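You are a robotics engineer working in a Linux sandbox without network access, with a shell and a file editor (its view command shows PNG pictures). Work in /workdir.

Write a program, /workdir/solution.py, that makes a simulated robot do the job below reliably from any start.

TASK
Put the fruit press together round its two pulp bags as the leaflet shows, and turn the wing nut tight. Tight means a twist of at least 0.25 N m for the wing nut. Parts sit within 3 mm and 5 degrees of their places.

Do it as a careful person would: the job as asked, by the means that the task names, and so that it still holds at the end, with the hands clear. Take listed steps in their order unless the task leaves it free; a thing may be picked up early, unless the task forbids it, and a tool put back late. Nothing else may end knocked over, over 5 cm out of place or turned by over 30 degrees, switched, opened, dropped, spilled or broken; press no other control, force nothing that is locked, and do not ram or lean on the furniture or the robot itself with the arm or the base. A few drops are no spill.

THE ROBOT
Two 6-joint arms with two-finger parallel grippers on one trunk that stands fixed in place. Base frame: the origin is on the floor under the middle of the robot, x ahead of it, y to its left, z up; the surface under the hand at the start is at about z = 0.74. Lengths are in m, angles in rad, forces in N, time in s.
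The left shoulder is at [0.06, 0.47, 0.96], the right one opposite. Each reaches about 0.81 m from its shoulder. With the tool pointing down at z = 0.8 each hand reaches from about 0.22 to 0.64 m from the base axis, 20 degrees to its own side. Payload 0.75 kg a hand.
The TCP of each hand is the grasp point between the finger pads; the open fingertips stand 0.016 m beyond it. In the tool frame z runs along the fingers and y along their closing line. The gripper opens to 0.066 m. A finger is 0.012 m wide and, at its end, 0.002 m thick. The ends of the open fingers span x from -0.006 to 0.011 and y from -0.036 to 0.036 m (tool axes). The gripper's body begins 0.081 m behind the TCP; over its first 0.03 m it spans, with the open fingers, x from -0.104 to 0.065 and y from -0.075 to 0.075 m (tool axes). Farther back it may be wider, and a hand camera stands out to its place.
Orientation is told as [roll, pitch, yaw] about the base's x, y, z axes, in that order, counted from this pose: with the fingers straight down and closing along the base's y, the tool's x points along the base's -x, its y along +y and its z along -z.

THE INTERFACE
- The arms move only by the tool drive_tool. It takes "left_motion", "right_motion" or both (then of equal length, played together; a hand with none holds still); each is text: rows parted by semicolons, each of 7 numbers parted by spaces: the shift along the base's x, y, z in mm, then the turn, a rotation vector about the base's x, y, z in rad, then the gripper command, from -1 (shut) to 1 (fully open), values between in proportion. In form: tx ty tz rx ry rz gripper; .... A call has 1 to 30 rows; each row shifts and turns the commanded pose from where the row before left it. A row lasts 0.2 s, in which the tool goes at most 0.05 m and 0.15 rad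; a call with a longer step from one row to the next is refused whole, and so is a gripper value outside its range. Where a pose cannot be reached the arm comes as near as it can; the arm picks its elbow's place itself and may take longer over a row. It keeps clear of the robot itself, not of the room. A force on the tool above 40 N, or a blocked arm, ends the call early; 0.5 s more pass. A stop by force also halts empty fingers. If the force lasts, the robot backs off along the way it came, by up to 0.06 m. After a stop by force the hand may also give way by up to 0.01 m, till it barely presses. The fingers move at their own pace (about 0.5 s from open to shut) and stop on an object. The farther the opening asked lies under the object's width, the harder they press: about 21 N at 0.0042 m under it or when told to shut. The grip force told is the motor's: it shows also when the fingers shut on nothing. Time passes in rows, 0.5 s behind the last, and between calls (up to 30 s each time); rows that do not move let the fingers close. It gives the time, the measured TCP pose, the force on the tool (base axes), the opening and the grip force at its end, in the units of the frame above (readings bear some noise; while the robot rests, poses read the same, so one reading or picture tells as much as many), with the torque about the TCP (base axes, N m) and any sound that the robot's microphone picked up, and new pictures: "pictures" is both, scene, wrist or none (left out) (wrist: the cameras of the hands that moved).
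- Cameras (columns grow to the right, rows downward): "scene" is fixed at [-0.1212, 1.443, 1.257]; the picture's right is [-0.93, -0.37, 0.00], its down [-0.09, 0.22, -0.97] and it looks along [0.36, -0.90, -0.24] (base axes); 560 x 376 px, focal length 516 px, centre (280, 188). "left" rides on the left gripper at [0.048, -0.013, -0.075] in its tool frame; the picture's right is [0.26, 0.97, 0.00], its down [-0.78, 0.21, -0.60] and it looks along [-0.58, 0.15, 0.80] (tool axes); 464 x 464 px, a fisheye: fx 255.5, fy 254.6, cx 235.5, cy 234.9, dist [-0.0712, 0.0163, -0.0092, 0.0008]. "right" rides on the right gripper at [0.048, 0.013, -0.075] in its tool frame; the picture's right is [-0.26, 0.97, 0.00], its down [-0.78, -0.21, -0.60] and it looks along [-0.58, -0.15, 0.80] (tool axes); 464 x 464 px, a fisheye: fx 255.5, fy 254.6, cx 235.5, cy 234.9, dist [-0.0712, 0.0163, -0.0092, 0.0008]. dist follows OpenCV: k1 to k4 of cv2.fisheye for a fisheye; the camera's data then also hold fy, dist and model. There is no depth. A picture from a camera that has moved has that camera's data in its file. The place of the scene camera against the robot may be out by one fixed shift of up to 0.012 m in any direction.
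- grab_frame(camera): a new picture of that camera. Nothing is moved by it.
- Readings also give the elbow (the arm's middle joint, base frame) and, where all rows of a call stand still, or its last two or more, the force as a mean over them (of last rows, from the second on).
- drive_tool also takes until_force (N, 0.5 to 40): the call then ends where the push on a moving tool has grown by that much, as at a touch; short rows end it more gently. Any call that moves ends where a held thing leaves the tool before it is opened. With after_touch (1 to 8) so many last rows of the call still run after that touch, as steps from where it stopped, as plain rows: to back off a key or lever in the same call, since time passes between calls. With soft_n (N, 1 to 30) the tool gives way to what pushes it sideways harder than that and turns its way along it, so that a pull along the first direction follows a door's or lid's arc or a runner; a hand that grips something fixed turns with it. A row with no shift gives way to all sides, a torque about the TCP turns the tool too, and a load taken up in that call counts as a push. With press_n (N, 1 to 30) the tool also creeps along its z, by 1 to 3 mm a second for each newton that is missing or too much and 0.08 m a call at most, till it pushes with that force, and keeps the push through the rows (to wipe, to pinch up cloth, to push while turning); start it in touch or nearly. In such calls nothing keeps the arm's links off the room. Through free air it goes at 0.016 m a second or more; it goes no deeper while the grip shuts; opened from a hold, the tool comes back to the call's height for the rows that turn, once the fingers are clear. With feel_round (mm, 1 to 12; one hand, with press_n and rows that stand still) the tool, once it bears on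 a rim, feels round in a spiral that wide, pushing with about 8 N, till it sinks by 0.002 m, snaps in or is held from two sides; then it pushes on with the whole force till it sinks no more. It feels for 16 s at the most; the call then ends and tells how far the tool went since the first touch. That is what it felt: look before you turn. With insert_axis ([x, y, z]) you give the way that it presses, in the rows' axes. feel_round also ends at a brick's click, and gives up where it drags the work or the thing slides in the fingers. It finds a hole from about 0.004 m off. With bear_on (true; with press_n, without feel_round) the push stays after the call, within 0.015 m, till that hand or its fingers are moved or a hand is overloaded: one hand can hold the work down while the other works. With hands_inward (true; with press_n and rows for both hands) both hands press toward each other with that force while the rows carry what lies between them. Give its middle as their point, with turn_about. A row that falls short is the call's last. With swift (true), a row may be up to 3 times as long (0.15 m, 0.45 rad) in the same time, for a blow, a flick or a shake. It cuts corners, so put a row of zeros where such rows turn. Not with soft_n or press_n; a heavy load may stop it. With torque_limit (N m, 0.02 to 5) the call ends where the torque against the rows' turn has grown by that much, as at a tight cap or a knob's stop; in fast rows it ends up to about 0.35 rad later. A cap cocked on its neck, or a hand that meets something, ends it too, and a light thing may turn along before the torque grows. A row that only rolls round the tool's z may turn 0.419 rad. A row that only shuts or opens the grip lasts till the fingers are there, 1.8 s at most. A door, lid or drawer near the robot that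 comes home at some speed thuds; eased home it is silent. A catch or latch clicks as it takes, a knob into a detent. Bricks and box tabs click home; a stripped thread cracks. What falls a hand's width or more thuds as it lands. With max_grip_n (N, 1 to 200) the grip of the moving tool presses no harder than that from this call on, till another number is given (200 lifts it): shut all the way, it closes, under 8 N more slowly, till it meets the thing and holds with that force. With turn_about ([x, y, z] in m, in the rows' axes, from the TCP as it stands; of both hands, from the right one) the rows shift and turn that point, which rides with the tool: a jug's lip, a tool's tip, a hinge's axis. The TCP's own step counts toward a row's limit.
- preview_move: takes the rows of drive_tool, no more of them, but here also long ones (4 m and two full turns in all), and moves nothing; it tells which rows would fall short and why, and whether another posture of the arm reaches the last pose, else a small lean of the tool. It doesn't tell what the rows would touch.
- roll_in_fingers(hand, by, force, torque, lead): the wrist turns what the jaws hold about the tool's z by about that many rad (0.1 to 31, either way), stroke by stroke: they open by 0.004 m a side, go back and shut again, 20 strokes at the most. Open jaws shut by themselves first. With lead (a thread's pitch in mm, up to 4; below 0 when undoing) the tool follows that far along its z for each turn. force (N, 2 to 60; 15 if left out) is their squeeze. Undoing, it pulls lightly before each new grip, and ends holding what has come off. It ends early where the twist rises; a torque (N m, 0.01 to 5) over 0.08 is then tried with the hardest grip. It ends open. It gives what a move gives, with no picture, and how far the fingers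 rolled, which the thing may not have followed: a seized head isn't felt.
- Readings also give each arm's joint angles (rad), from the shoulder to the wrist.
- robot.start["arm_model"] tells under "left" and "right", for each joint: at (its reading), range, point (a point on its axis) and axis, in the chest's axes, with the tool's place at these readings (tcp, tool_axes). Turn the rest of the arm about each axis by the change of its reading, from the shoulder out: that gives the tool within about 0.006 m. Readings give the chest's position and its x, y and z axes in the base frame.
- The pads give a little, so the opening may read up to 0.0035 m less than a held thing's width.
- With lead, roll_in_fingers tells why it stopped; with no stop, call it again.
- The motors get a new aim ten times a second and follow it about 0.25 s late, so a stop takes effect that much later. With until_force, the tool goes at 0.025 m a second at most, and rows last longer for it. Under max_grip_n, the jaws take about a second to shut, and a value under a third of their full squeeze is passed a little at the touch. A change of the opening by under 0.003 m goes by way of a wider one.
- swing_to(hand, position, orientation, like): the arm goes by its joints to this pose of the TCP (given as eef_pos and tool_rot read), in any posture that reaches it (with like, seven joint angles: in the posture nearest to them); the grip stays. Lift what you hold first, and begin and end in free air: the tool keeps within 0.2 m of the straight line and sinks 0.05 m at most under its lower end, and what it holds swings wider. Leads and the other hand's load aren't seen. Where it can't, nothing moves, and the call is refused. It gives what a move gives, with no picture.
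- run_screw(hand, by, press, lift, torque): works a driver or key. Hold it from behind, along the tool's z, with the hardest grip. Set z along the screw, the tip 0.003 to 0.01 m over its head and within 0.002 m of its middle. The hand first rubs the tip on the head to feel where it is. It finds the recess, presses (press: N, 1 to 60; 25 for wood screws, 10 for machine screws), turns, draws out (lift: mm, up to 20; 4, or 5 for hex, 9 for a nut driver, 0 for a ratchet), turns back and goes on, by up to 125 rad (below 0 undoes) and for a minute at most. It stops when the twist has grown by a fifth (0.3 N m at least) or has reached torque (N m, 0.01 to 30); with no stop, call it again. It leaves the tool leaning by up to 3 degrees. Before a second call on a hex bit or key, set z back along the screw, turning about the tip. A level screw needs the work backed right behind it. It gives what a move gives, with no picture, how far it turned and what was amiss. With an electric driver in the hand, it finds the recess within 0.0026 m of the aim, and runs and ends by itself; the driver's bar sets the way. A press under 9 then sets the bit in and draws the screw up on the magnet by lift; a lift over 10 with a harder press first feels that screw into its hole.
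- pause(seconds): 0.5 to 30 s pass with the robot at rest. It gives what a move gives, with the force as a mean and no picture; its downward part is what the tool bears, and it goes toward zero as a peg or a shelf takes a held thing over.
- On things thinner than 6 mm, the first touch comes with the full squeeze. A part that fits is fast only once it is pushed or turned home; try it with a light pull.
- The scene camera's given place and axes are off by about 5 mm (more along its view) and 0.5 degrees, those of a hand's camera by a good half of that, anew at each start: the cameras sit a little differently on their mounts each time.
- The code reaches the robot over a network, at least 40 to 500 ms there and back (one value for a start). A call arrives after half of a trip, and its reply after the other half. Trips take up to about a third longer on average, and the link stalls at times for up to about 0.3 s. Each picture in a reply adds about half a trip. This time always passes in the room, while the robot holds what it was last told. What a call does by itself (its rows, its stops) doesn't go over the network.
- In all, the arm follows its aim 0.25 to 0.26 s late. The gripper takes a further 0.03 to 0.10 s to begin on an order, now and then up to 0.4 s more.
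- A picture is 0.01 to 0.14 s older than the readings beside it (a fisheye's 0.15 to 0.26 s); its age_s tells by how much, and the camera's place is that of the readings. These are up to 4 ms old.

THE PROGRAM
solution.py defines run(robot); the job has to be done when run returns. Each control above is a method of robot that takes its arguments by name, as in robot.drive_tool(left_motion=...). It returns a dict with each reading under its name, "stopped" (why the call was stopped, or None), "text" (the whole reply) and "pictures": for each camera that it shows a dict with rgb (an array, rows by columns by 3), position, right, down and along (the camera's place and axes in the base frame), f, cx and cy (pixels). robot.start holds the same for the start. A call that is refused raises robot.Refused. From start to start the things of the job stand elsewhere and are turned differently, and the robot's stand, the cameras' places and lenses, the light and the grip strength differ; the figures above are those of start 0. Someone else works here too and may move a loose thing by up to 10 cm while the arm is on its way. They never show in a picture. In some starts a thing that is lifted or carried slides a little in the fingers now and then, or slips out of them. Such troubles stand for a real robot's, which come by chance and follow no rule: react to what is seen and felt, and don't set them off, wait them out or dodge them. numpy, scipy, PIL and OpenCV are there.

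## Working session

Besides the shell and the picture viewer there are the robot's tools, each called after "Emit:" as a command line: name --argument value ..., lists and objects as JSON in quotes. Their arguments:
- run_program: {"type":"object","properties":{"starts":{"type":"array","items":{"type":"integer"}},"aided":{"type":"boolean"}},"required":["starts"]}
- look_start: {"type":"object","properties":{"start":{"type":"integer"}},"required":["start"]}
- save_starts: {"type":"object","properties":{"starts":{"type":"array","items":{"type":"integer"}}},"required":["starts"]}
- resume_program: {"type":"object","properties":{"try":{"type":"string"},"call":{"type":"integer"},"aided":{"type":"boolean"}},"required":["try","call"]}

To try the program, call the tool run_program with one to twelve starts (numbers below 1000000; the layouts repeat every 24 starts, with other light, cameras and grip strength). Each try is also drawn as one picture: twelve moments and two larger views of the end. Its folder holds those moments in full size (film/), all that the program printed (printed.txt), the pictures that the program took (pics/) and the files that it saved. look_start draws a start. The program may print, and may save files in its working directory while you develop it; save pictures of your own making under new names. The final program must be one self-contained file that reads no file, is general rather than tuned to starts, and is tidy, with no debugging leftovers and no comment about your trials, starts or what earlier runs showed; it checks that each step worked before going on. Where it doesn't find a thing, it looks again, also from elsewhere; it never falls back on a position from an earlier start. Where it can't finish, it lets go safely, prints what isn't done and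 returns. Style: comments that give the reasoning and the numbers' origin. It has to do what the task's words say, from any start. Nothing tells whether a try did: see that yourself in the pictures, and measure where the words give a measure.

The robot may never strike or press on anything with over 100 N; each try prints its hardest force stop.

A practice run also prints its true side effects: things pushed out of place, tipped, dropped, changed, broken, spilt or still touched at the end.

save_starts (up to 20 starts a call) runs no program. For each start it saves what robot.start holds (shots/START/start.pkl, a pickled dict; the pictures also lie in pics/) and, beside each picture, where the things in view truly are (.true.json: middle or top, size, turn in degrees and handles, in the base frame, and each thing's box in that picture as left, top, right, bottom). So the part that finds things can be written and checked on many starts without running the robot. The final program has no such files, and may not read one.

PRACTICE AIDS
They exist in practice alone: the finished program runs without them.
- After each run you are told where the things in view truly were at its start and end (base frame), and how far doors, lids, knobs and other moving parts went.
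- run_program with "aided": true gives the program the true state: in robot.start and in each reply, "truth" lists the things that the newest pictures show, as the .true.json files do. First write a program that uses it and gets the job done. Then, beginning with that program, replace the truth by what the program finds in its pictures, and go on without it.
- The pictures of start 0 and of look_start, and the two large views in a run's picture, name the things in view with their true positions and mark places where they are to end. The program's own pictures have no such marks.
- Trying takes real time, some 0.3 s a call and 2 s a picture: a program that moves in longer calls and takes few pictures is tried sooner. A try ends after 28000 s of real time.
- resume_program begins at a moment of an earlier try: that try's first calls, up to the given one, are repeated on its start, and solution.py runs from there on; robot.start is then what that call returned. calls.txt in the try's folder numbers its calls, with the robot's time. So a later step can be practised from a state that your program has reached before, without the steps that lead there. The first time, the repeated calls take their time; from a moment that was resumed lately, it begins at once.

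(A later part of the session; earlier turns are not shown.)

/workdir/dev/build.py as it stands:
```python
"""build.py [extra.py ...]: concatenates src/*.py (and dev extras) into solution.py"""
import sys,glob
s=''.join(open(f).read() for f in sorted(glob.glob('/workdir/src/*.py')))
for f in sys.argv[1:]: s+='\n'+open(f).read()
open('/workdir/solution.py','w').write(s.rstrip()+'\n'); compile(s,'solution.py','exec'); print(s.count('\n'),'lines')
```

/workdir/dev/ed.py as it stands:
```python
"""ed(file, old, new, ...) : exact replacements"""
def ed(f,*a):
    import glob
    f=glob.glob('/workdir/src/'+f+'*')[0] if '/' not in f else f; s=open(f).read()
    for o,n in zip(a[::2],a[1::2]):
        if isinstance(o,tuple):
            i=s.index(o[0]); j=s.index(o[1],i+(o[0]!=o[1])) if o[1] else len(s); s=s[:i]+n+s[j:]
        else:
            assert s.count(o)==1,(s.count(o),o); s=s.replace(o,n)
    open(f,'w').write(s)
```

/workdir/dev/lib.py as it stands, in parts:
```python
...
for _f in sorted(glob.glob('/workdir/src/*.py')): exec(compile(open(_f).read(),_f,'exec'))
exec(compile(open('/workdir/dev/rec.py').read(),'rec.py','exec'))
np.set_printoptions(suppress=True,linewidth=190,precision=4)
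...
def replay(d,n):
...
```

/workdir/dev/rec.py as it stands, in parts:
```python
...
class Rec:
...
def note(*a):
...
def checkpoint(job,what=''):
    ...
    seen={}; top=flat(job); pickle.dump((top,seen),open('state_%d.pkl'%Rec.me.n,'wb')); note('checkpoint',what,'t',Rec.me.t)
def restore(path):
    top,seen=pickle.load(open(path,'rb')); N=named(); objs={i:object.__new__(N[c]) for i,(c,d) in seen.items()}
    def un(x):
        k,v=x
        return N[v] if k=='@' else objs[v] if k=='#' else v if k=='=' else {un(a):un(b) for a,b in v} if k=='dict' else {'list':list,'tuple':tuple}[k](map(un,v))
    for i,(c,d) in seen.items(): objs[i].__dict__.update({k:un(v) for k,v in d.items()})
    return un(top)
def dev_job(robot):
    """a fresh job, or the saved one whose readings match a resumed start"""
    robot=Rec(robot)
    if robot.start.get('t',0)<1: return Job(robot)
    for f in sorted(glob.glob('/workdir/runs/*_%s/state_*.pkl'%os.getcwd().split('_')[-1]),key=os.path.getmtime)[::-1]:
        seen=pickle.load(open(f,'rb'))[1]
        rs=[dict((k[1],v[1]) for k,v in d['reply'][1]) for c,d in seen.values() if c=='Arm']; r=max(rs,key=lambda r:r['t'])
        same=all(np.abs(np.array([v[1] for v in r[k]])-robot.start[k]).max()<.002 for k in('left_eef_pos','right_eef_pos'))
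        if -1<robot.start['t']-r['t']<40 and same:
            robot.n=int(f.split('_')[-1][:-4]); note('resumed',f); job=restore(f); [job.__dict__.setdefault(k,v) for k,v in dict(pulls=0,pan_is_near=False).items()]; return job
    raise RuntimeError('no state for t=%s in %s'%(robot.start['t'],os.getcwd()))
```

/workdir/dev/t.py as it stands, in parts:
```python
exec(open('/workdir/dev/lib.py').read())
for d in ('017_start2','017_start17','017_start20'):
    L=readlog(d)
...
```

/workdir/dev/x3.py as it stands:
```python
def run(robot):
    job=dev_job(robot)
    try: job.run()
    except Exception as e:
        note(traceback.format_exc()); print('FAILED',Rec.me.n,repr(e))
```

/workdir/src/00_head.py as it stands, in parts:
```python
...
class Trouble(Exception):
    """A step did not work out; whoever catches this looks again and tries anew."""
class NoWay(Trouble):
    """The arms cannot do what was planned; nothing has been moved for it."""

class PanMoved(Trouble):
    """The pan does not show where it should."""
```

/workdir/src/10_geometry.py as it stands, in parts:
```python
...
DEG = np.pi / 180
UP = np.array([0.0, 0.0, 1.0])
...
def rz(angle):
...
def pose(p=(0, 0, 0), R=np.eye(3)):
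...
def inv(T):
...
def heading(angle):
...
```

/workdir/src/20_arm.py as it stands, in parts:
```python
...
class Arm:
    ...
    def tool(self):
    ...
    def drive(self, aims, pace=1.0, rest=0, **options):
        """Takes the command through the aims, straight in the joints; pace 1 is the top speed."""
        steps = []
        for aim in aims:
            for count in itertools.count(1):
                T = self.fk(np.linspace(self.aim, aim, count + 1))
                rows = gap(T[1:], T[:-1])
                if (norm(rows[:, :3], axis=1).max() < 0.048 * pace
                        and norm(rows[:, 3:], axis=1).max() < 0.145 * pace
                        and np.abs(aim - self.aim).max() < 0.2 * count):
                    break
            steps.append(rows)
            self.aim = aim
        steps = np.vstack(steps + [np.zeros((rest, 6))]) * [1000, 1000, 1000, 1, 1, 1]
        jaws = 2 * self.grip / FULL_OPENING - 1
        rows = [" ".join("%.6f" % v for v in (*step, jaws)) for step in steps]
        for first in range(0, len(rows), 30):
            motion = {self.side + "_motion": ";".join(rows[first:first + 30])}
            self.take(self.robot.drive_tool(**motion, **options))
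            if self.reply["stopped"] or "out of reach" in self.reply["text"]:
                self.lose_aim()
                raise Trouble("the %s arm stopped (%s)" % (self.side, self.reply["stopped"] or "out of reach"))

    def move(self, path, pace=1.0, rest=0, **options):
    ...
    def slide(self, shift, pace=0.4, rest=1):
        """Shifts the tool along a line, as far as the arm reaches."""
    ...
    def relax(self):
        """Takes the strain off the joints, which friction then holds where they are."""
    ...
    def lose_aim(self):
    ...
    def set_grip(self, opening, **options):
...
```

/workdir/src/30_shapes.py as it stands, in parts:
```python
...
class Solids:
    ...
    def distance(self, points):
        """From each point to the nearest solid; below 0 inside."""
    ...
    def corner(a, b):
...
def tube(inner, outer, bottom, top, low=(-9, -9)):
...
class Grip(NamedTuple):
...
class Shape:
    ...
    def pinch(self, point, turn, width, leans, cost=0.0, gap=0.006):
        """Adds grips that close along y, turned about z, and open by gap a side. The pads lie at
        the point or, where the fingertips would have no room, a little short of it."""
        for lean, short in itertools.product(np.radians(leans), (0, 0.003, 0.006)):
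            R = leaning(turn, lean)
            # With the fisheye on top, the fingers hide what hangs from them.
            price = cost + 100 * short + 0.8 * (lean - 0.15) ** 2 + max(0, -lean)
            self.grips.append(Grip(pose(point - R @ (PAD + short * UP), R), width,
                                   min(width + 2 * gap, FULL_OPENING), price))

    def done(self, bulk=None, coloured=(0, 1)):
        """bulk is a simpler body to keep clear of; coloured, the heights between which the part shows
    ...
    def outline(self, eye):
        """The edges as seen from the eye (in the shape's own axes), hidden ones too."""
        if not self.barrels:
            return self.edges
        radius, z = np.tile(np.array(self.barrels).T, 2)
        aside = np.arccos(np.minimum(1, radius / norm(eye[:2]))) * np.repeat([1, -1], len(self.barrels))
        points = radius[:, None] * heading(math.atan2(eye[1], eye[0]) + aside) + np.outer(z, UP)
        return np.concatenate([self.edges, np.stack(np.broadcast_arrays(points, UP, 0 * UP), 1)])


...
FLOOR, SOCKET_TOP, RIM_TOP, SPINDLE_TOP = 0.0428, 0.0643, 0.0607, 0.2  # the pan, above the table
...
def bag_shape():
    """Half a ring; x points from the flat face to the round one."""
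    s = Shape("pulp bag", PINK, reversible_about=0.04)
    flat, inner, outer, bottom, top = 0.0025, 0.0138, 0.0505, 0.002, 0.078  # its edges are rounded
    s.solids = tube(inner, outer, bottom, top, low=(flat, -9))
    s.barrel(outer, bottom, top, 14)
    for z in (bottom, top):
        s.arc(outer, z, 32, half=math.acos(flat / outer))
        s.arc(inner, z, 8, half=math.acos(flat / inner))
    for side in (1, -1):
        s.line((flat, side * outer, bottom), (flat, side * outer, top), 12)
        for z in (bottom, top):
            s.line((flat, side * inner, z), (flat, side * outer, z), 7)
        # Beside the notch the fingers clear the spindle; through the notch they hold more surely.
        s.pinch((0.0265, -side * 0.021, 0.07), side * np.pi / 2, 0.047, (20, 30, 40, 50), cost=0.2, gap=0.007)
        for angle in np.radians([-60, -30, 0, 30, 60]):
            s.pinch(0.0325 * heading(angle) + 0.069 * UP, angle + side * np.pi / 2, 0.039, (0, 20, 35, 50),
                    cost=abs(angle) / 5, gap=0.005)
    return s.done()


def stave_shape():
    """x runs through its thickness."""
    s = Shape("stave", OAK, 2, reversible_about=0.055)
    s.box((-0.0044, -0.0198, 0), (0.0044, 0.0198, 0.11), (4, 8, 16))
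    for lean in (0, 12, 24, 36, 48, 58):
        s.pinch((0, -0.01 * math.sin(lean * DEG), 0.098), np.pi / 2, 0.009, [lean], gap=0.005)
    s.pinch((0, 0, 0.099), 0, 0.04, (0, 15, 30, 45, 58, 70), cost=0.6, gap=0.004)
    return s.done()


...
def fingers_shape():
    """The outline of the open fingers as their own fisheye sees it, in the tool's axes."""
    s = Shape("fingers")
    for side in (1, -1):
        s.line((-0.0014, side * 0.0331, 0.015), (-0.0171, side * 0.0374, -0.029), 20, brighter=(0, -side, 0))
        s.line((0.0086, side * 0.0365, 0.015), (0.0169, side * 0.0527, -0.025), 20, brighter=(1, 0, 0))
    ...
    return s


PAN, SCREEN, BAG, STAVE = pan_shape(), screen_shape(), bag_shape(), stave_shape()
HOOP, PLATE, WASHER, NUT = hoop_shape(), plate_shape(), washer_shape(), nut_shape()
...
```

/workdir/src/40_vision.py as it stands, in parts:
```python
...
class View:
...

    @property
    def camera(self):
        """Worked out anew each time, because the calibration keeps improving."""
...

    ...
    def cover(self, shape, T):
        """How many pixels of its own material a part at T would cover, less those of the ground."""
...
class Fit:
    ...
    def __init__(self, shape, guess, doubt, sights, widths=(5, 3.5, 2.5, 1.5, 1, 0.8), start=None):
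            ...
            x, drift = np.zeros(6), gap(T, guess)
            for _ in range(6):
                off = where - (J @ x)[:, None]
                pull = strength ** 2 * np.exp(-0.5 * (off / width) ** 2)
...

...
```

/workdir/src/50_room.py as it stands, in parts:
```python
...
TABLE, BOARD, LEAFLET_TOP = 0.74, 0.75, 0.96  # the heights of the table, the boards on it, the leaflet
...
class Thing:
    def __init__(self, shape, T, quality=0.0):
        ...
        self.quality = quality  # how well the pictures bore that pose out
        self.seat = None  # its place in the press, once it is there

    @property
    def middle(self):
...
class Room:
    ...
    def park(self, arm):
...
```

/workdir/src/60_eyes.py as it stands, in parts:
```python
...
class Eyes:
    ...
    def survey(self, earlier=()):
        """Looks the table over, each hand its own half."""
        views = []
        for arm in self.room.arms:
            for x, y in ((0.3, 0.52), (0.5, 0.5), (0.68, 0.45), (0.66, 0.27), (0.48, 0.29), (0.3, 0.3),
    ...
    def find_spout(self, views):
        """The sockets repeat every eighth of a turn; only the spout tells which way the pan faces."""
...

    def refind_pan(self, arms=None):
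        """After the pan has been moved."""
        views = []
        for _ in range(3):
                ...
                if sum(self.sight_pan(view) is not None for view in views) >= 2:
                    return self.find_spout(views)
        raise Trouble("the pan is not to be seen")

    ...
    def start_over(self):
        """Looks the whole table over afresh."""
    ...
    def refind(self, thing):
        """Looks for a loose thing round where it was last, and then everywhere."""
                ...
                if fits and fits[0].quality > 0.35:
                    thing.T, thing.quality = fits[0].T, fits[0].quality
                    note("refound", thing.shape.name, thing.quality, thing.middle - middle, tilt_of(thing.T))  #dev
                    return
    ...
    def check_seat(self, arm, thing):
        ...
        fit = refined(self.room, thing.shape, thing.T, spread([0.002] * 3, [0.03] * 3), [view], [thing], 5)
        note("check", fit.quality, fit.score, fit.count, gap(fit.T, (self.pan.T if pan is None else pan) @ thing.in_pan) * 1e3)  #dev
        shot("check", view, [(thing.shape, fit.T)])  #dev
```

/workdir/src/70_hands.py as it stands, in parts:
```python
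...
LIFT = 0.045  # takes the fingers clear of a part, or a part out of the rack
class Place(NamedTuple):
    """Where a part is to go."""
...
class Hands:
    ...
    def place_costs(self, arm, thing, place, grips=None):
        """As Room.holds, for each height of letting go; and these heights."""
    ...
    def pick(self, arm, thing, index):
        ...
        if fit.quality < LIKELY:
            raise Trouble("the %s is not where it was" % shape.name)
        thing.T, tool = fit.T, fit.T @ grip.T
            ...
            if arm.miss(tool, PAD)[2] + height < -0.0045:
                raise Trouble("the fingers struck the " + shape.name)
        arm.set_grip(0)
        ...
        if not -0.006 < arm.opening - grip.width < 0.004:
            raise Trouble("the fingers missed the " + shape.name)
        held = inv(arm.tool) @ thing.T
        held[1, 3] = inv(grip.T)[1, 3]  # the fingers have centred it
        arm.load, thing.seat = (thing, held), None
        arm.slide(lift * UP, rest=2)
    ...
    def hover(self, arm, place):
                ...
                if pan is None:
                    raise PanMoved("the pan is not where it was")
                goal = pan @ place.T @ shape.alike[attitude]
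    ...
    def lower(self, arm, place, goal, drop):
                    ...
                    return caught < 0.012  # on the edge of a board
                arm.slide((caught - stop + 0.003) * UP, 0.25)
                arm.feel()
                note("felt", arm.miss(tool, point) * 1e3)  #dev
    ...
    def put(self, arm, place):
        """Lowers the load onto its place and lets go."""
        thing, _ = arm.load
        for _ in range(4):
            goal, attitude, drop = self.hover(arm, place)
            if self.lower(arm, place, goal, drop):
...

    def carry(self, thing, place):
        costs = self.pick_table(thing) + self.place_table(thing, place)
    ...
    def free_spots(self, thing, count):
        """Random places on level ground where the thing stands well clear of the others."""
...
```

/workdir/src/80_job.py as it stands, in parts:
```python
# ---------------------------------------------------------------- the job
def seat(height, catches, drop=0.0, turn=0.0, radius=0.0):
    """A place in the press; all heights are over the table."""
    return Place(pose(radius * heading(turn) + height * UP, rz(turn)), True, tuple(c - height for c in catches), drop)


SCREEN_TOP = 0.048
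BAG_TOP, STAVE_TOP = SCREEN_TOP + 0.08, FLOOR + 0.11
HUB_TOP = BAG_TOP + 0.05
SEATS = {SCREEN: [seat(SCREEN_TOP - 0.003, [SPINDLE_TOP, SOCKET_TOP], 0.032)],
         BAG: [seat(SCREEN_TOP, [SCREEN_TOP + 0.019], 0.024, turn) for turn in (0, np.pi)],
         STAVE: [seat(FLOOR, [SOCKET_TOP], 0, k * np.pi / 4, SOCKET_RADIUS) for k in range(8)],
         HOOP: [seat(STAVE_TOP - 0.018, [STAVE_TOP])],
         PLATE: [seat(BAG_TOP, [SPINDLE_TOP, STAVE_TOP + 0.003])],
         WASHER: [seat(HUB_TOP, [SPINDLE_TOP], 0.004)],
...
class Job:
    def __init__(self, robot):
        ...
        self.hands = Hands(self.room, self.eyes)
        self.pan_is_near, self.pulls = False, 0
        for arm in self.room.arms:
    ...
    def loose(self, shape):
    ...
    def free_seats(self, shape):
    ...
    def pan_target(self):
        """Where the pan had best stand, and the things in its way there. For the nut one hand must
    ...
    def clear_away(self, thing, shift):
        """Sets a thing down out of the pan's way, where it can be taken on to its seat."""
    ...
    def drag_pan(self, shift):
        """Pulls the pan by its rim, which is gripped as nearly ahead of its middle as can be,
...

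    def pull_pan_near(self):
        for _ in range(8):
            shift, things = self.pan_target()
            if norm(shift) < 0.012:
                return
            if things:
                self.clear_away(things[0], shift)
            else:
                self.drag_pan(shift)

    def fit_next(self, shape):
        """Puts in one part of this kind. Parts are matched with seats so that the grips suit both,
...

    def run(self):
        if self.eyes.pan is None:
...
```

View /workdir/v/a.png

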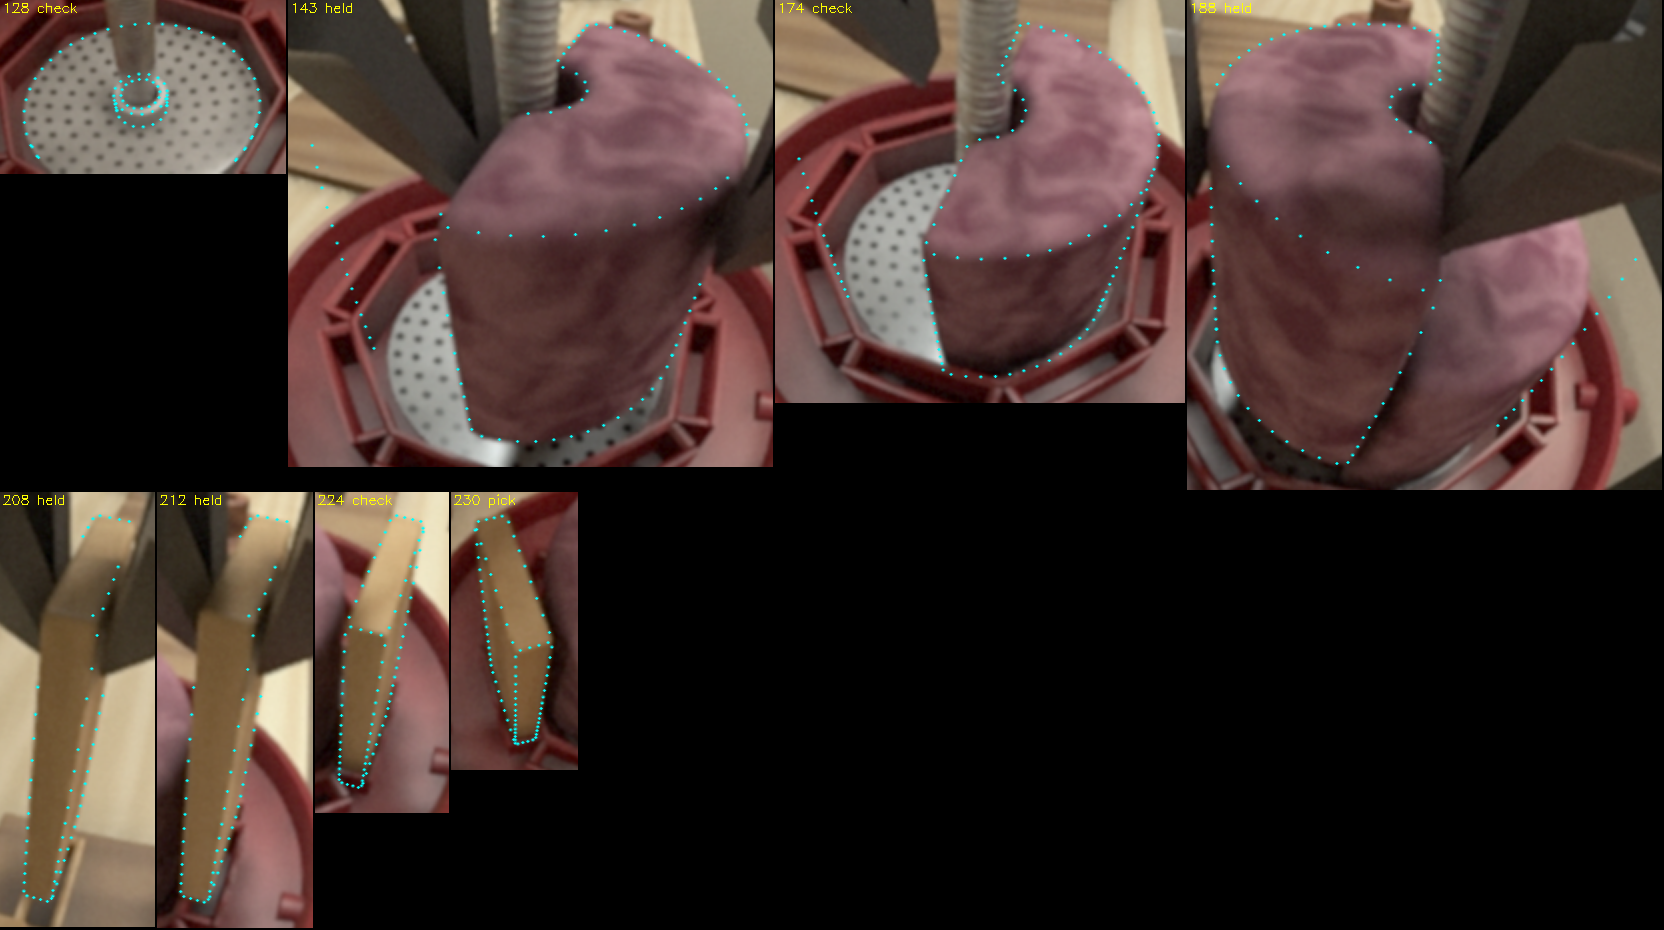

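```bash
cd /workdir && cat > dev/e1.py <<'E'
exec(open('dev/ed.py').read())
ed('00',('class PanMoved',None),'''class Lost(Trouble):
    """A thing is not where it was thought to be; it will be looked for round its last pose."""

    def __init__(self, thing, how="is not where it was"):
        super().__init__("the %s %s" % (thing.shape.name, how))
        thing.lost = True


''')
ed('20','''            if self.reply["stopped"] or "out of reach" in self.reply["text"]:
                self.lose_aim()
                raise Trouble("the %s arm stopped (%s)" % (self.side, self.reply["stopped"] or "out of reach"))
''','''            stopped = self.reply["stopped"] or "out of reach" in self.reply["text"] and "out of reach"
            if stopped:
                self.lose_aim()
                note("stopped", stopped, self.opening)  #dev
            if self.load and self.opening < 0.6 * self.load_width:
                (thing, held), self.load = self.load, None
                thing.T = self.tool @ held
                raise Lost(thing, "slipped out of the fingers")
            if stopped and {"feel_round", "torque_limit"} & set(options):
                return  # such calls are meant to end like that
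            if stopped:
                raise Trouble("the %s arm stopped (%s)" % (self.side, stopped))
''','''in the tool's axes

    def links''','''in the tool's axes
        self.load_width = 0.0

    def links''')
ed('30','''        return np.concatenate([self.edges, np.stack(''','''        points = points[self.solids.distance(points) < 0.001]  # a bag has only half of its barrel
        return np.concatenate([self.edges, np.stack(''',
('        # Beside the notch the fingers','def stave_shape'),'''        # Beside the notch the fingers clear the spindle. A finger that reaches right into the notch
        # wedges there, so the slanting grips rest on its corner.
        s.pinch((0.0265, -side * 0.021, 0.07), side * np.pi / 2, 0.047, (-35, -20, 0, 20, 30, 40, 50), gap=0.007)
        for turn in (np.pi / 2, -np.pi / 2):
            s.pinch(0.0315 * heading(side * 62 * DEG) + 0.07 * UP, side * 62 * DEG + turn, 0.041, (0, 20, 35, 50),
                    cost=1.5, gap=0.005)
    # A bag in the press has play, and gives way to a fingertip between it and its neighbour.
    return s.done(tube(inner, outer, bottom, top, low=(flat + 0.0045, -9)))


''')
ed('50','''        self.seat = None  # its place in the press, once it is there
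''','''        self.seat = None  # its place in the press, once it is there
        self.lost = False
''')
ed('60',('    def refind_pan','        views = []\n        for _ in range(3):'),'''    def refind_pan(self, arms=None):
        """After the pan has been moved."""
''','''                    return self.find_spout(views)
''','''                    self.pan.lost = False
                    return self.find_spout(views)
''','''thing.T, thing.quality = fits[0].T, fits[0].quality
''','''thing.T, thing.quality, thing.lost = fits[0].T, fits[0].quality, False
''','''        note("check", fit.quality''','''        note("check", view.cover(thing.shape, fit.T), fit.quality''')
ed('70','''    @property
    def lift(self):''','''    feel: bool = False  # whether the hand may feel for the way in; a tall part would tip in the fingers

    @property
    def lift(self):''','''has no room

''' if 0 else '''have no room

''','''have no room
''','''raise Trouble("the %s is not where it was" % shape.name)''','raise Lost(thing)',
'raise Trouble("the fingers struck the " + shape.name)','raise Lost(thing, "was in the way of the fingers")',
'raise Trouble("the fingers missed the " + shape.name)','raise Lost(thing, "was missed by the fingers")',
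'arm.load, thing.seat = (thing, held), None','arm.load, arm.load_width, thing.seat = (thing, held), arm.opening, None',
'raise PanMoved("the pan is not where it was")','raise Lost(eyes.pan)',
'''                arm.slide((caught - stop + 0.003) * UP, 0.25)
''','''                if not place.feel:
                    return False
                arm.slide((caught - stop + 0.003) * UP, 0.25)
''','for _ in range(4):\n            goal, att','for _ in range(6):\n            goal, att',
'''    def carry(self''','''    def back_off(self, arm):
        """After a setback: eases the hand, and takes it up out of whatever it was doing."""
        if arm.parked or arm.tool[2, 3] > TABLE + SPINDLE_TOP + 0.06 and not arm.aim_is_guess:
            return
        arm.relax()
        if not arm.load:
            arm.set_grip(max(arm.grip, arm.opening + 0.012))
        arm.slide(LIFT * UP)

    def carry(self''')
ed('80',('def seat(','SCREEN_TOP = '),'''def seat(height, catches, drop=0.0, turn=0.0, radius=0.0):
    """A place in the press; all heights are over the table."""
    return Place(pose(radius * heading(turn) + height * UP, rz(turn)), True, tuple(c - height for c in catches), drop,
                 SPINDLE_TOP in catches)


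''','0.024, turn) for turn','0.012, turn) for turn','raise PanMoved("the pan is not where it was")','raise Lost(pan)',
('    def pull_pan_near','    def fit_next'),'''    def pull_pan_near(self):
        shift, things = self.pan_target()
        if norm(shift) < 0.012:
            self.pan_is_near = True
        elif things:
            self.clear_away(things[0], shift)
        else:
            self.drag_pan(shift)

''',('    def run(self):',None),'''    def deliver(self, arm):
        """Gets rid of a load that a setback has left in the hand: to its seat, or else to the table."""
        hands, (thing, held) = self.hands, arm.load
        grip = [Grip(inv(held), arm.opening + 0.002, 0, 0)]
        seats = self.free_seats(thing.shape) if self.pan_is_near and thing.shape is self.next_shape() else []
        for places in (seats if self.setbacks_in_a_row < 2 else [], hands.free_spots(thing, 120)):
            costs = [hands.place_costs(arm, thing, place, grip)[0].min() for place in places]
            if np.isfinite(costs).any():
                return hands.put(arm, places[np.argmin(costs)])
        raise NoWay("no room to put the %s down" % thing.shape.name)

    def next_shape(self):
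        return next((shape for shape in SEATS if self.free_seats(shape)), None)

    def step(self):
        """Does the next thing that is due, by what is known now."""
        room, eyes = self.room, self.eyes
        loaded, lost = [arm for arm in room.arms if arm.load], [thing for thing in room.things if thing.lost]
        if eyes.pan is None or room.unknown_top:
            for arm in room.arms:
                room.park(arm)
            eyes.start_over()
        elif eyes.pan.lost:
            eyes.refind_pan()
        elif loaded:
            self.deliver(loaded[0])
        elif lost:
            eyes.refind(lost[0])
        elif not self.pan_is_near:
            self.pull_pan_near()
        else:
            self.fit_next(self.next_shape())

    def run(self):
        setbacks = 0
        while self.next_shape() is not NUT and setbacks < 8:
            try:
                checkpoint(self, self.next_shape().name)  #dev
                self.step()
                self.setbacks_in_a_row = 0
            except Trouble as trouble:
                note("TROUBLE", trouble)  #dev
                setbacks += 1
                self.setbacks_in_a_row += 1
                for arm in self.room.arms:
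                    with contextlib.suppress(Trouble):
                        self.hands.back_off(arm)
        checkpoint(self, "end")  #dev
        print(self.next_shape().name, setbacks)  #dev
''','self.pan_is_near, self.pulls = False, 0','self.pan_is_near, self.pulls, self.setbacks_in_a_row = False, 0, 0')
ed('dev/rec.py',"; [job.__dict__.setdefault(k,v) for k,v in dict(pulls=0,pan_is_near=False).items()]","","    for i,(c,d) in seen.items(): objs[i].__dict__.update({k:un(v) for k,v in d.items()})","    for i,(c,d) in seen.items(): objs[i].__dict__.update(DEFAULTS.get(c,{}),**{k:un(v) for k,v in d.items()})",
"def restore(path):","DEFAULTS=dict(Thing=dict(lost=False),Arm=dict(load_width=0),Job=dict(pulls=0,pan_is_near=False,setbacks_in_a_row=0))\ndef restore(path):")
E
python dev/e1.py && python dev/build.py dev/rec.py dev/x3.py && sed -n 1,22p src/70* && python - <<'E'
exec(open('/workdir/dev/lib.py').read())
print([(round(g.cost,1),g.width) for g in BAG.grips].__len__())
job=replay('017_start17',174); h=job.hands; b=job.loose(BAG)[0]; s=job.free_seats(BAG)[0]
for a in job.room.arms:
    c,d=h.place_costs(a,b,s); print(a.side,d,c.min((1,2)),c.min(1).argmin(1))
E
```

```text
2037 lines
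# ---------------------------------------------------------------- picking and placing
LIFT = 0.045  # takes the fingers clear of a part, or a part out of the rack


class Place(NamedTuple):
    """Where a part is to go."""
    T: np.ndarray  # in the pan's axes if it is in the press, else in the room's
    in_press: bool = False
    catches: tuple = ()  # the heights over the place at which the part may catch on a rim
    drop: float = 0.0  # from how high it may be let slide home where the fingers have no room
    feel: bool = False  # whether the hand may feel for the way in; a tall part would tip in the fingers

    @property
    def lift(self):
        """How far above the place the part, or the fingers that have let it go, are free."""
        return max((LIFT, *(catch + 0.015 for catch in self.catches)))


class Hands:
    def __init__(self, room, eyes):
        self.room, self.eyes = room, eyes

76
left [0.    0.004 0.008 0.012] [   inf 1.3257 1.0803 1.1209] [ 0 49 47 47]
right [0.    0.004 0.008 0.012] [   inf 1.3018 1.0282 1.0778] [ 0 11  9  9]
```

Emit:
run_program --starts '[2,14,17,20]' --aided true

```text
start 2: the program ran to its end; ended at 722 s after 399 calls; force stops 0; side effects: pr bag1 is still touched; picture: runs/018_start2/film.png
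truly, at the start (base frame, m): press pan middle [0.45, 0.02, 0.84], turned -90.0 degrees; drain screen middle [0.277, -0.183, 0.761], turned -133.0 degrees; pulp bag middle [0.623, 0.427, 0.78], turned 0.0 degrees; pulp bag middle [0.365, 0.196, 0.79], turned 84.0 degrees; stave middle [0.54, 0.418, 0.805], turned -90.0 degrees; stave middle [0.54, 0.346, 0.805], turned -90.0 degrees; stave middle [0.54, 0.274, 0.805], turned -90.0 degrees; stave middle [0.54, 0.202, 0.805], turned -90.0 degrees; stave middle [0.475, 0.418, 0.805], turned -90.0 degrees; stave middle [0.475, 0.346, 0.805], turned -90.0 degrees; stave middle [0.475, 0.274, 0.805], turned -90.0 degrees; stave middle [0.475, 0.202, 0.805], turned -90.0 degrees; basket hoop middle [0.48, -0.225, 0.77], turned -90.0 degrees; pressing plate middle [0.337, -0.416, 0.774], turned 10.0 degrees; thrust washer middle [0.393, 0.544, 0.743], turned -178.0 degrees; wing nut middle [0.455, 0.484, 0.758], turned -8.0 degrees
truly, at the end (base frame, m): press pan middle [0.335, 0.06, 0.84], turned -87.0 degrees; drain screen middle [0.351, 0.06, 0.796], turned -163.0 degrees; pulp bag middle [0.376, 0.061, 0.828], turned -87.0 degrees; pulp bag middle [0.378, 0.346, 0.878], turned -122.0 degrees; stave middle [0.539, 0.418, 0.805], turned -90.0 degrees; stave middle [0.539, 0.346, 0.805], turned -90.0 degrees; stave middle [0.54, 0.274, 0.805], turned -90.0 degrees; stave middle [0.54, 0.202, 0.805], turned -90.0 degrees; stave middle [0.474, 0.418, 0.805], turned -90.0 degrees; stave middle [0.474, 0.346, 0.805], turned -90.0 degrees; stave middle [0.475, 0.274, 0.805], turned -90.0 degrees; stave middle [0.475, 0.202, 0.805], turned -90.0 degrees; basket hoop middle [0.48, -0.225, 0.77], turned -90.0 degrees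; pressing plate middle [0.337, -0.416, 0.774], turned 10.0 degrees; thrust washer middle [0.393, 0.544, 0.743], turned -178.0 degrees; wing nut middle [0.455, 0.484, 0.758], turned -8.0 degrees
pulp bag 8

start 14: the program ran to its end; ended at 842 s after 485 calls; force stops 0; side effects: none; picture: runs/018_start14/film.png
truly, at the start (base frame, m): press pan middle [0.543, 0.03, 0.84], turned -90.0 degrees; drain screen middle [0.407, -0.236, 0.761], turned 86.0 degrees; pulp bag middle [0.497, 0.481, 0.786], turned -76.0 degrees; pulp bag middle [0.471, 0.24, 0.79], turned 150.0 degrees; stave middle [0.632, 0.423, 0.805], turned -87.0 degrees; stave middle [0.635, 0.351, 0.805], turned -87.0 degrees; stave middle [0.638, 0.279, 0.805], turned -87.0 degrees; stave middle [0.642, 0.207, 0.805], turned -87.0 degrees; stave middle [0.567, 0.42, 0.805], turned -87.0 degrees; stave middle [0.57, 0.348, 0.805], turned -87.0 degrees; stave middle [0.574, 0.276, 0.805], turned -87.0 degrees; stave middle [0.577, 0.204, 0.805], turned -87.0 degrees; basket hoop middle [0.6, -0.307, 0.77], turned 59.0 degrees; pressing plate middle [0.371, -0.414, 0.774], turned 40.0 degrees; thrust washer middle [0.337, 0.101, 0.743], turned -52.0 degrees; wing nut middle [0.328, 0.348, 0.762], turned 78.0 degrees
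truly, at the end (base frame, m): press pan middle [0.361, 0.077, 0.84], turned -82.0 degrees; pulp bag middle [0.404, 0.082, 0.828], turned -82.0 degrees; pulp bag middle [0.347, 0.072, 0.828], turned 101.0 degrees; stave middle [0.632, 0.423, 0.805], turned -88.0 degrees; stave middle [0.414, 0.13, 0.84], turned -37.0 degrees; stave middle [0.367, 0.141, 0.84], turned -172.0 degrees; stave middle [0.326, 0.116, 0.84], turned -127.0 degrees; stave middle [0.567, 0.421, 0.805], turned -88.0 degrees; stave middle [0.57, 0.349, 0.805], turned -88.0 degrees; stave middle [0.572, 0.277, 0.805], turned -88.0 degrees; stave middle [0.574, 0.205, 0.805], turned -88.0 degrees; basket hoop middle [0.6, -0.307, 0.77], turned 59.0 degrees; pressing plate middle [0.371, -0.414, 0.774], turned 40.0 degrees; thrust washer middle [0.407, 0.331, 0.753], turned -42.0 degrees; wing nut middle [0.328, 0.348, 0.763], turned 79.0 degrees; stave rack middle [0.506, 0.311, 0.752], turned -88.0 degrees
stave 8

start 17: the program ran to its end; ended at 640 s after 338 calls; force stops 0; side effects: pr bag1 is still touched; picture: runs/018_start17/film.png
truly, at the start (base frame, m): press pan middle [0.505, -0.022, 0.84], turned -87.0 degrees; drain screen middle [0.374, -0.286, 0.761], turned 73.0 degrees; pulp bag middle [0.467, 0.441, 0.78], turned 175.0 degrees; pulp bag middle [0.391, 0.26, 0.79], turned 91.0 degrees; stave middle [0.59, 0.368, 0.805], turned -90.0 degrees; stave middle [0.59, 0.296, 0.805], turned -90.0 degrees; stave middle [0.59, 0.224, 0.805], turned -90.0 degrees; stave middle [0.59, 0.152, 0.805], turned -90.0 degrees; stave middle [0.525, 0.368, 0.805], turned -90.0 degrees; stave middle [0.525, 0.296, 0.805], turned -90.0 degrees; stave middle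 [0.525, 0.224, 0.805], turned -90.0 degrees; stave middle [0.525, 0.152, 0.805], turned -90.0 degrees; basket hoop middle [0.579, -0.378, 0.77], turned -41.0 degrees; pressing plate middle [0.336, -0.438, 0.775], turned 153.0 degrees; thrust washer middle [0.404, 0.363, 0.753], turned -147.0 degrees; wing nut middle [0.301, 0.093, 0.758], turned 34.0 degrees
truly, at the end (base frame, m): press pan middle [0.342, -0.069, 0.84], turned -98.0 degrees; pulp bag middle [0.332, -0.067, 0.828], turned 82.0 degrees; pulp bag middle [0.345, 0.494, 0.867], turned 70.0 degrees; stave middle [0.59, 0.368, 0.805], turned -90.0 degrees; stave middle [0.59, 0.296, 0.805], turned -90.0 degrees; stave middle [0.59, 0.152, 0.805], turned -90.0 degrees; stave middle [0.525, 0.368, 0.805], turned -90.0 degrees; stave middle [0.525, 0.296, 0.805], turned -90.0 degrees; stave middle [0.525, 0.224, 0.805], turned -90.0 degrees; stave middle [0.525, 0.152, 0.805], turned -90.0 degrees; basket hoop middle [0.579, -0.378, 0.77], turned -41.0 degrees; pressing plate middle [0.336, -0.438, 0.775], turned 153.0 degrees; thrust washer middle [0.404, 0.363, 0.753], turned -147.0 degrees; stave rack middle [0.46, 0.26, 0.752], turned -90.0 degrees; muslin middle [0.4, -0.733, 0.759], its own corners [[0.305, -0.773, 0.741], [0.348, -0.7, 0.741], [0.453, -0.709, 0.741], [0.394, -0.804, 0.742]], 23% lying open
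pulp bag 8

start 20: the program ran to its end; ended at 1262 s after 555 calls; force stops 0; side effects: none; picture: runs/018_start20/film.png
truly, at the start (base frame, m): press pan middle [0.49, -0.036, 0.84], turned -86.0 degrees; drain screen middle [0.348, -0.28, 0.761], turned -137.0 degrees; pulp bag middle [0.434, 0.34, 0.79], turned -92.0 degrees; pulp bag middle [0.429, 0.196, 0.79], turned -92.0 degrees; stave middle [0.588, 0.37, 0.805], turned -92.0 degrees; stave middle [0.585, 0.298, 0.805], turned -92.0 degrees; stave middle [0.582, 0.226, 0.805], turned -92.0 degrees; stave middle [0.58, 0.154, 0.805], turned -92.0 degrees; stave middle [0.523, 0.373, 0.805], turned -92.0 degrees; stave middle [0.52, 0.301, 0.805], turned -92.0 degrees; stave middle [0.517, 0.229, 0.805], turned -92.0 degrees; stave middle [0.515, 0.157, 0.805], turned -92.0 degrees; basket hoop middle [0.608, -0.39, 0.77], turned -162.0 degrees; pressing plate middle [0.376, -0.464, 0.775], turned -113.0 degrees; thrust washer middle [0.309, 0.228, 0.753], turned -33.0 degrees; wing nut middle [0.33, 0.399, 0.768], turned 36.0 degrees
truly, at the end (base frame, m): press pan middle [0.342, -0.075, 0.84], turned -98.0 degrees; drain screen middle [0.357, -0.076, 0.796], turned -141.0 degrees; pulp bag middle [0.662, 0.469, 0.765], turned -171.0 degrees; pulp bag middle [0.381, -0.081, 0.828], turned -98.0 degrees; stave middle [0.588, 0.37, 0.805], turned -92.0 degrees; stave middle [0.585, 0.298, 0.805], turned -92.0 degrees; stave middle [0.582, 0.226, 0.805], turned -92.0 degrees; stave middle [0.579, 0.154, 0.805], turned -92.0 degrees; stave middle [0.523, 0.372, 0.805], turned -92.0 degrees; stave middle [0.52, 0.3, 0.805], turned -92.0 degrees; stave middle [0.517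, 0.228, 0.805], turned -92.0 degrees; stave middle [0.514, 0.156, 0.805], turned -92.0 degrees; basket hoop middle [0.608, -0.39, 0.77], turned -162.0 degrees; pressing plate middle [0.376, -0.464, 0.775], turned -113.0 degrees; thrust washer middle [0.309, 0.228, 0.753], turned -33.0 degrees; wing nut middle [0.33, 0.399, 0.768], turned 36.0 degrees
pulp bag 8
```

```bash
cd /workdir; cat > dev/n.sh <<'E'
#!/bin/bash
# n.sh run from to [pattern of lines to leave out]
awk -v a=${2:-0} -v b=${3:-99999} '$1+0>=a && $1+0<=b && $2!="miss" && $2!="pan"' runs/$1/notes.txt | grep -v '^ ' | grep -Ev "${4:-zzz}" | cut -c1-150
E
for k in 2 17 20; do echo == $k; dev/n.sh 018_start$k 170 9999 'down|true|held|shut|pull|rim' | tail -32; done
```

```text
== 2
257 pick pulp bag left 9 0.612 0.843 96 [1.1 -0.1 0.2 6.1 -2.3 1.9]
267 checkpoint pulp bag t 541.2
267 put pulp bag left False 0.0974 0
275 checkpoint pulp bag t 559.0
275 next pulp bag [1.1] [1.1] 0
278 pick pulp bag left 9 0.545 0.751 96 [-0.4 0.2 -0.2 14.0 -4.7 3.9]
287 checkpoint pulp bag t 573.0
287 put pulp bag left False 0.0174 0
294 checkpoint pulp bag t 582.3
294 next pulp bag [1.1] [1.1] 0
297 pick pulp bag left 9 0.534 0.736 96 [0.4 -0.9 0.2 8.6 -11.5 -1.4]
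306 checkpoint pulp bag t 596.6
306 put pulp bag left False 0.0902 0
317 checkpoint pulp bag t 615.0
317 next pulp bag [1.1] [1.1] 0
320 pick pulp bag left 9 0.563 0.844 96 [0.7 0.7 0.2 0.5 -1.8 1.6]
329 checkpoint pulp bag t 628.6
329 put pulp bag left False 0.0708 0
341 checkpoint pulp bag t 648.5
341 next pulp bag [1.1] [1.1] 0
344 pick pulp bag left 9 0.53 0.796 96 [1.6 -0.3 0.2 -1.5 -8.9 2.8]
353 checkpoint pulp bag t 662.4
353 put pulp bag left False 0.0494 0
362 checkpoint pulp bag t 679.0
362 next pulp bag [1.1] [1.1] 0
365 pick pulp bag left 9 0.61 0.864 96 [-0.1 -0.6 -0.1 6.7 -3.2 -4.7]
378 checkpoint pulp bag t 696.6
378 put pulp bag left False 0.0168 0
385 checkpoint pulp bag t 706.4
385 next pulp bag [1.1] [1.1] 0
388 pick pulp bag left 9 0.481 0.682 96 [0.1 -0.8 0.2 8.2 -8.3 -0.9]
399 checkpoint end t 721.8
== 17
198 pick pulp bag left 47 0.543 0.846 93 [1.7 0.4 0.5 16.1 3.1 -7.6]
208 checkpoint pulp bag t 433.5
208 put pulp bag left False 0.0908 0
216 checkpoint pulp bag t 452.0
216 next pulp bag [1.1] [1.1] 0
219 pick pulp bag left 47 0.576 0.8 93 [0.5 1.1 -0.1 3.5 -7.6 -2.3]
229 checkpoint pulp bag t 468.7
229 put pulp bag left False 0.0947 0
238 checkpoint pulp bag t 488.6
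238 next pulp bag [1.1] [1.1] 0
241 pick pulp bag left 47 0.598 0.83 93 [1.7 -1.2 -0.1 14.9 1.1 -13.5]
250 checkpoint pulp bag t 504.5
250 put pulp bag left False 0.0169 0
258 checkpoint pulp bag t 516.6
258 next pulp bag [1.1] [1.1] 0
261 pick pulp bag left 47 0.58 0.827 93 [1.7 -0.0 0.0 7.6 5.0 -7.9]
272 checkpoint pulp bag t 534.9
272 put pulp bag left False 0.0821 0
280 checkpoint pulp bag t 552.5
280 next pulp bag [1.1] [1.1] 0
283 pick pulp bag left 47 0.534 0.785 93 [1.3 0.7 -0.4 9.8 -14.7 0.2]
292 checkpoint pulp bag t 568.2
292 put pulp bag left False 0.0209 0
304 checkpoint pulp bag t 587.2
304 next pulp bag [1.1] [1.1] 0
307 pick pulp bag left 47 0.55 0.785 93 [1.4 1.1 -0.4 0.7 -5.5 -11.4]
316 checkpoint pulp bag t 602.7
316 put pulp bag left False 0.088 0
325 checkpoint pulp bag t 623.0
325 next pulp bag [1.1] [1.1] 0
328 pick pulp bag left 47 0.584 0.811 93 [-0.6 0.3 -0.1 17.1 -0.6 1.7]
338 checkpoint end t 640.1
== 20
298 stock ((stave 0.574) (stave 0.569) (stave 0.503) (stave 0.567) (stave 0.576) (stave 0.467) (stave 0.428) (stave 0.423) (p bag 0.192) ( hoop 0.445)
310 stock ((stave 0.549) (stave 0.493) (stave 0.514) (stave 0.527) (stave 0.527) (stave 0.41) ( hoop 0.523)) (pulp bag)
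351 stock ((stave 0.357) (stave 0.518) (stave 0.466) (stave 0.36) (stave 0.313) (stave 0.373) (stave 0.339)) (pulp bag)
401 stock ((stave 0.497) (stave 0.455) (stave 0.498) (stave 0.339) (stave 0.346) (stave 0.26) (stave 0.273) (stave 0.231) (p bag 0.269)) ()
401 checkpoint pulp bag t 847.8
401 next pulp bag [1.1] [1.1] 0
404 pick pulp bag left 9 0.198 0.392 97 [3.1 2.9 0.1 -6.3 -0.8 -85.9]
404 TROUBLE the pulp bag is not where it was
407 checkpoint pulp bag t 886.1
414 refound pulp bag 0.55 [-0.010 -0.002 0.010] 1.5
414 checkpoint pulp bag t 903.8
414 next pulp bag [6.9] [inf] 0
414 relay pulp bag inf 4.9
417 pick pulp bag left 35 0.549 0.764 105 [-2.1 0.5 1.5 -19.8 -1.9 -3.0]
422 TROUBLE the pulp bag was in the way of the fingers
425 checkpoint pulp bag t 922.7
433 refound pulp bag 0.491 [0.021 -0.001 0.010] 1.6
433 checkpoint pulp bag t 940.4
433 next pulp bag [6.9] [inf] 0
433 relay pulp bag inf 4.9
436 pick pulp bag left 35 0.531 0.779 96 [-2.2 1.3 2.1 -40.3 5.2 -5.6]
441 TROUBLE the pulp bag was in the way of the fingers
444 checkpoint pulp bag t 956.7
496 stock ((stave 0.559) (stave 0.514) (stave 0.458) (stave 0.562) (stave 0.548) (stave 0.546) (stave 0.373) ( hoop 0.44)) (pulp bag)
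502 stock ((stave 0.519) (stave 0.459) (stave 0.497) (stave 0.585) (stave 0.523) (stave 0.409) ( hoop 0.542)) (pulp bag)
544 stock ((stave 0.335) (stave 0.444) (stave 0.471) (stave 0.452) (stave 0.38) (stave 0.329) (stave 0.315)) ()
544 checkpoint pulp bag t 1212.2
544 next pulp bag [6.9] [inf] 0
544 relay pulp bag inf 4.9
548 pick pulp bag left 35 0.521 0.766 95 [-3.5 1.6 1.9 -49.1 -10.4 -2.1]
552 TROUBLE the pulp bag was in the way of the fingers
555 checkpoint end t 1262.3
```

```bash
cd /workdir && dev/n.sh 018_start17 196 216; grep -h TROUBLE runs/018_start{2,17,14}/notes.txt | cut -d' ' -f2- | sort | uniq -c;  echo; dev/n.sh 018_start20 180 250 'true pick'| head -50; python dev/tr.py 018_start20 bag 180 260
```

```text
198 pick pulp bag left 47 0.543 0.846 93 [1.7 0.4 0.5 16.1 3.1 -7.6]
198    true pick [4.9 -0.3 -0.5] yaw 0 tilt 0 0.9
202 down [-0.1 -0.6 -0.2 1.9 1.8 3.5]
203 down [-0.6 -0.7 -0.9 2.0 3.9 2.7]
204 shut 0.0466 0.047 [-0.5 -0.8 -0.6 1.1 2.9 2.4]
206 held 0 1.8 1.8 0.524 0.756 80 [-0.4 1.8 0.7 -5.0 2.6 -5.8]
206    true held [6.2 -0.5 -0.6] yaw 0 tilt 1 1.3
206 TROUBLE no room to put the pulp bag down
208 checkpoint pulp bag t 433.5
208 put pulp bag left False 0.0908 0
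211 held 0 1.8 1.8 0.554 0.802 79 [0.3 -0.2 -0.5 4.9 4.5 3.4]
211    true held [2.5 -1.8 -0.2] yaw 0 tilt 1 0.7
213 down -0.0015 [-0.7 -0.7 -1.6 2.2 3.3 1.3] (2.8 0.4 4.3)
216 checkpoint pulp bag t 452.0
216 next pulp bag [1.1] [1.1] 0
     20 TROUBLE no room to put the pulp bag down
      3 TROUBLE the stave is not where it was
      1 TROUBLE the stave was in the way of the fingers

180 checkpoint pulp bag t 349.0
180 put pulp bag left False 0.0176 0
183 held 0 1.8 1.8 0.458 0.765 84 [0.3 0.4 -0.4 -8.2 8.5 -1.7]
183    true held [-5.8 -2.2 2.3] yaw 0 tilt 1 1.0
186 down -0.0015 [-0.9 0.1 1.2 0.5 -0.1 5.2] (2.7 0.2 0.4)
189 checkpoint pulp bag t 361.3
189 next pulp bag [1.1] [1.1] 0
192 pick pulp bag left 9 0.545 0.796 95 [0.9 -1.0 -1.9 0.4 -4.0 7.1]
195 down [-0.7 -0.1 0.6 1.3 3.3 7.3]
196 down [-0.8 -0.1 0.3 1.8 3.1 10.1]
197 shut 0.0464 0.047 [-0.2 -0.4 0.7 -1.6 1.0 7.1]
199 held 0 1.8 1.8 0.482 0.772 87 [-0.4 -0.3 0.9 -6.8 0.7 -0.2]
199    true held [-5.5 -1.9 3.1] yaw 1 tilt 1 0.8
199 TROUBLE no room to put the pulp bag down
201 checkpoint pulp bag t 375.0
201 put pulp bag left False 0.0234 0
203 held 0 1.8 1.8 0.516 0.788 82 [-0.030 0.007 -0.004 -0.314 0.379 -0.882]
203    true held [-5.2 -1.6 2.1] yaw 0 tilt 1 0.6
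206 down -0.0015 [-0.2 -0.2 -0.7 3.3 3.1 6.5] (1.4 0.8 -0.7)
209 checkpoint pulp bag t 385.6
209 next pulp bag [1.1] [1.1] 0
212 pick pulp bag left 9 0.605 0.836 95 [-0.2 -0.5 -2.1 -4.1 -4.3 0.0]
216 down [-0.2 -0.1 -0.5 -0.1 -3.7 2.2]
217 down [-0.2 0.2 0.2 0.7 -3.8 3.2]
218 shut 0.0464 0.047 [0.2 -0.8 0.6 2.8 -1.5 2.4]
220 held 0 1.8 1.8 0.573 0.814 86 [-0.8 -0.9 0.8 1.3 -2.2 0.4]
220    true held [-5.6 -1.1 2.3] yaw 0 tilt 1 0.8
220 TROUBLE no room to put the pulp bag down
222 stopped stopped in row 6 (left hand): the held thing left the tool; the commanded pose is now the measured one 0
222 checkpoint pulp bag t 401.0
231 refound pulp bag 0.449 [0.020 -0.049 0.009] 1.6
231 checkpoint pulp bag t 415.9
231 next pulp bag [6.9] [inf] 0
231 relay pulp bag inf 4.9
234 pick pulp bag left 35 0.584 0.812 105 [-3.0 1.7 2.4 -37.6 -12.3 6.5]
239 down [-1.0 0.2 -2.4 6.6 -3.8 0.0]
240 down [-3.4 -1.2 -1.0 5.0 3.8 -2.0]
241 shut 0.0422 0.041 [-4.4 -1.8 -1.8 5.7 8.4 -3.1]
242 stopped stopped in row 5 (left hand): the held thing left the tool; the commanded pose is now the measured one 0
242 TROUBLE the pulp bag slipped out of the fingers
245 checkpoint pulp bag t 439.5
180 drive lp bag [0.431, 0.343, 0.871] -91.0 2
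181 drive lp bag [0.489, 0.516, 0.947] -98.0 1
182 drive lp bag [0.579, 0.499, 0.799] -103.0 1
184 drive lp bag [0.584, 0.498, 0.792] -104.0 0
186 drive lp bag [0.583, 0.499, 0.78] -104.0 0
198 drive lp bag [0.581, 0.498, 0.818] -102.0 1
201 drive lp bag [0.577, 0.498, 0.856] -102.0 2
202 drive lp bag [0.577, 0.498, 0.797] -151.0 1
204 drive lp bag [0.58, 0.498, 0.794] -152.0 1
205 drive lp bag [0.579, 0.499, 0.791] -152.0 0
206 drive lp bag [0.58, 0.499, 0.781] -152.0 0
219 drive lp bag [0.575, 0.5, 0.818] -151.0 1
222 drive lp bag [0.592, 0.451, 0.765] -150.0 90
236 drive lp bag [0.595, 0.455, 0.765] -148.0 90
239 drive lp bag [0.598, 0.46, 0.767] -146.0 90
240 drive lp bag [0.604, 0.465, 0.766] -147.0 90
242 drive lp bag [0.611, 0.472, 0.764] -152.0 90
```

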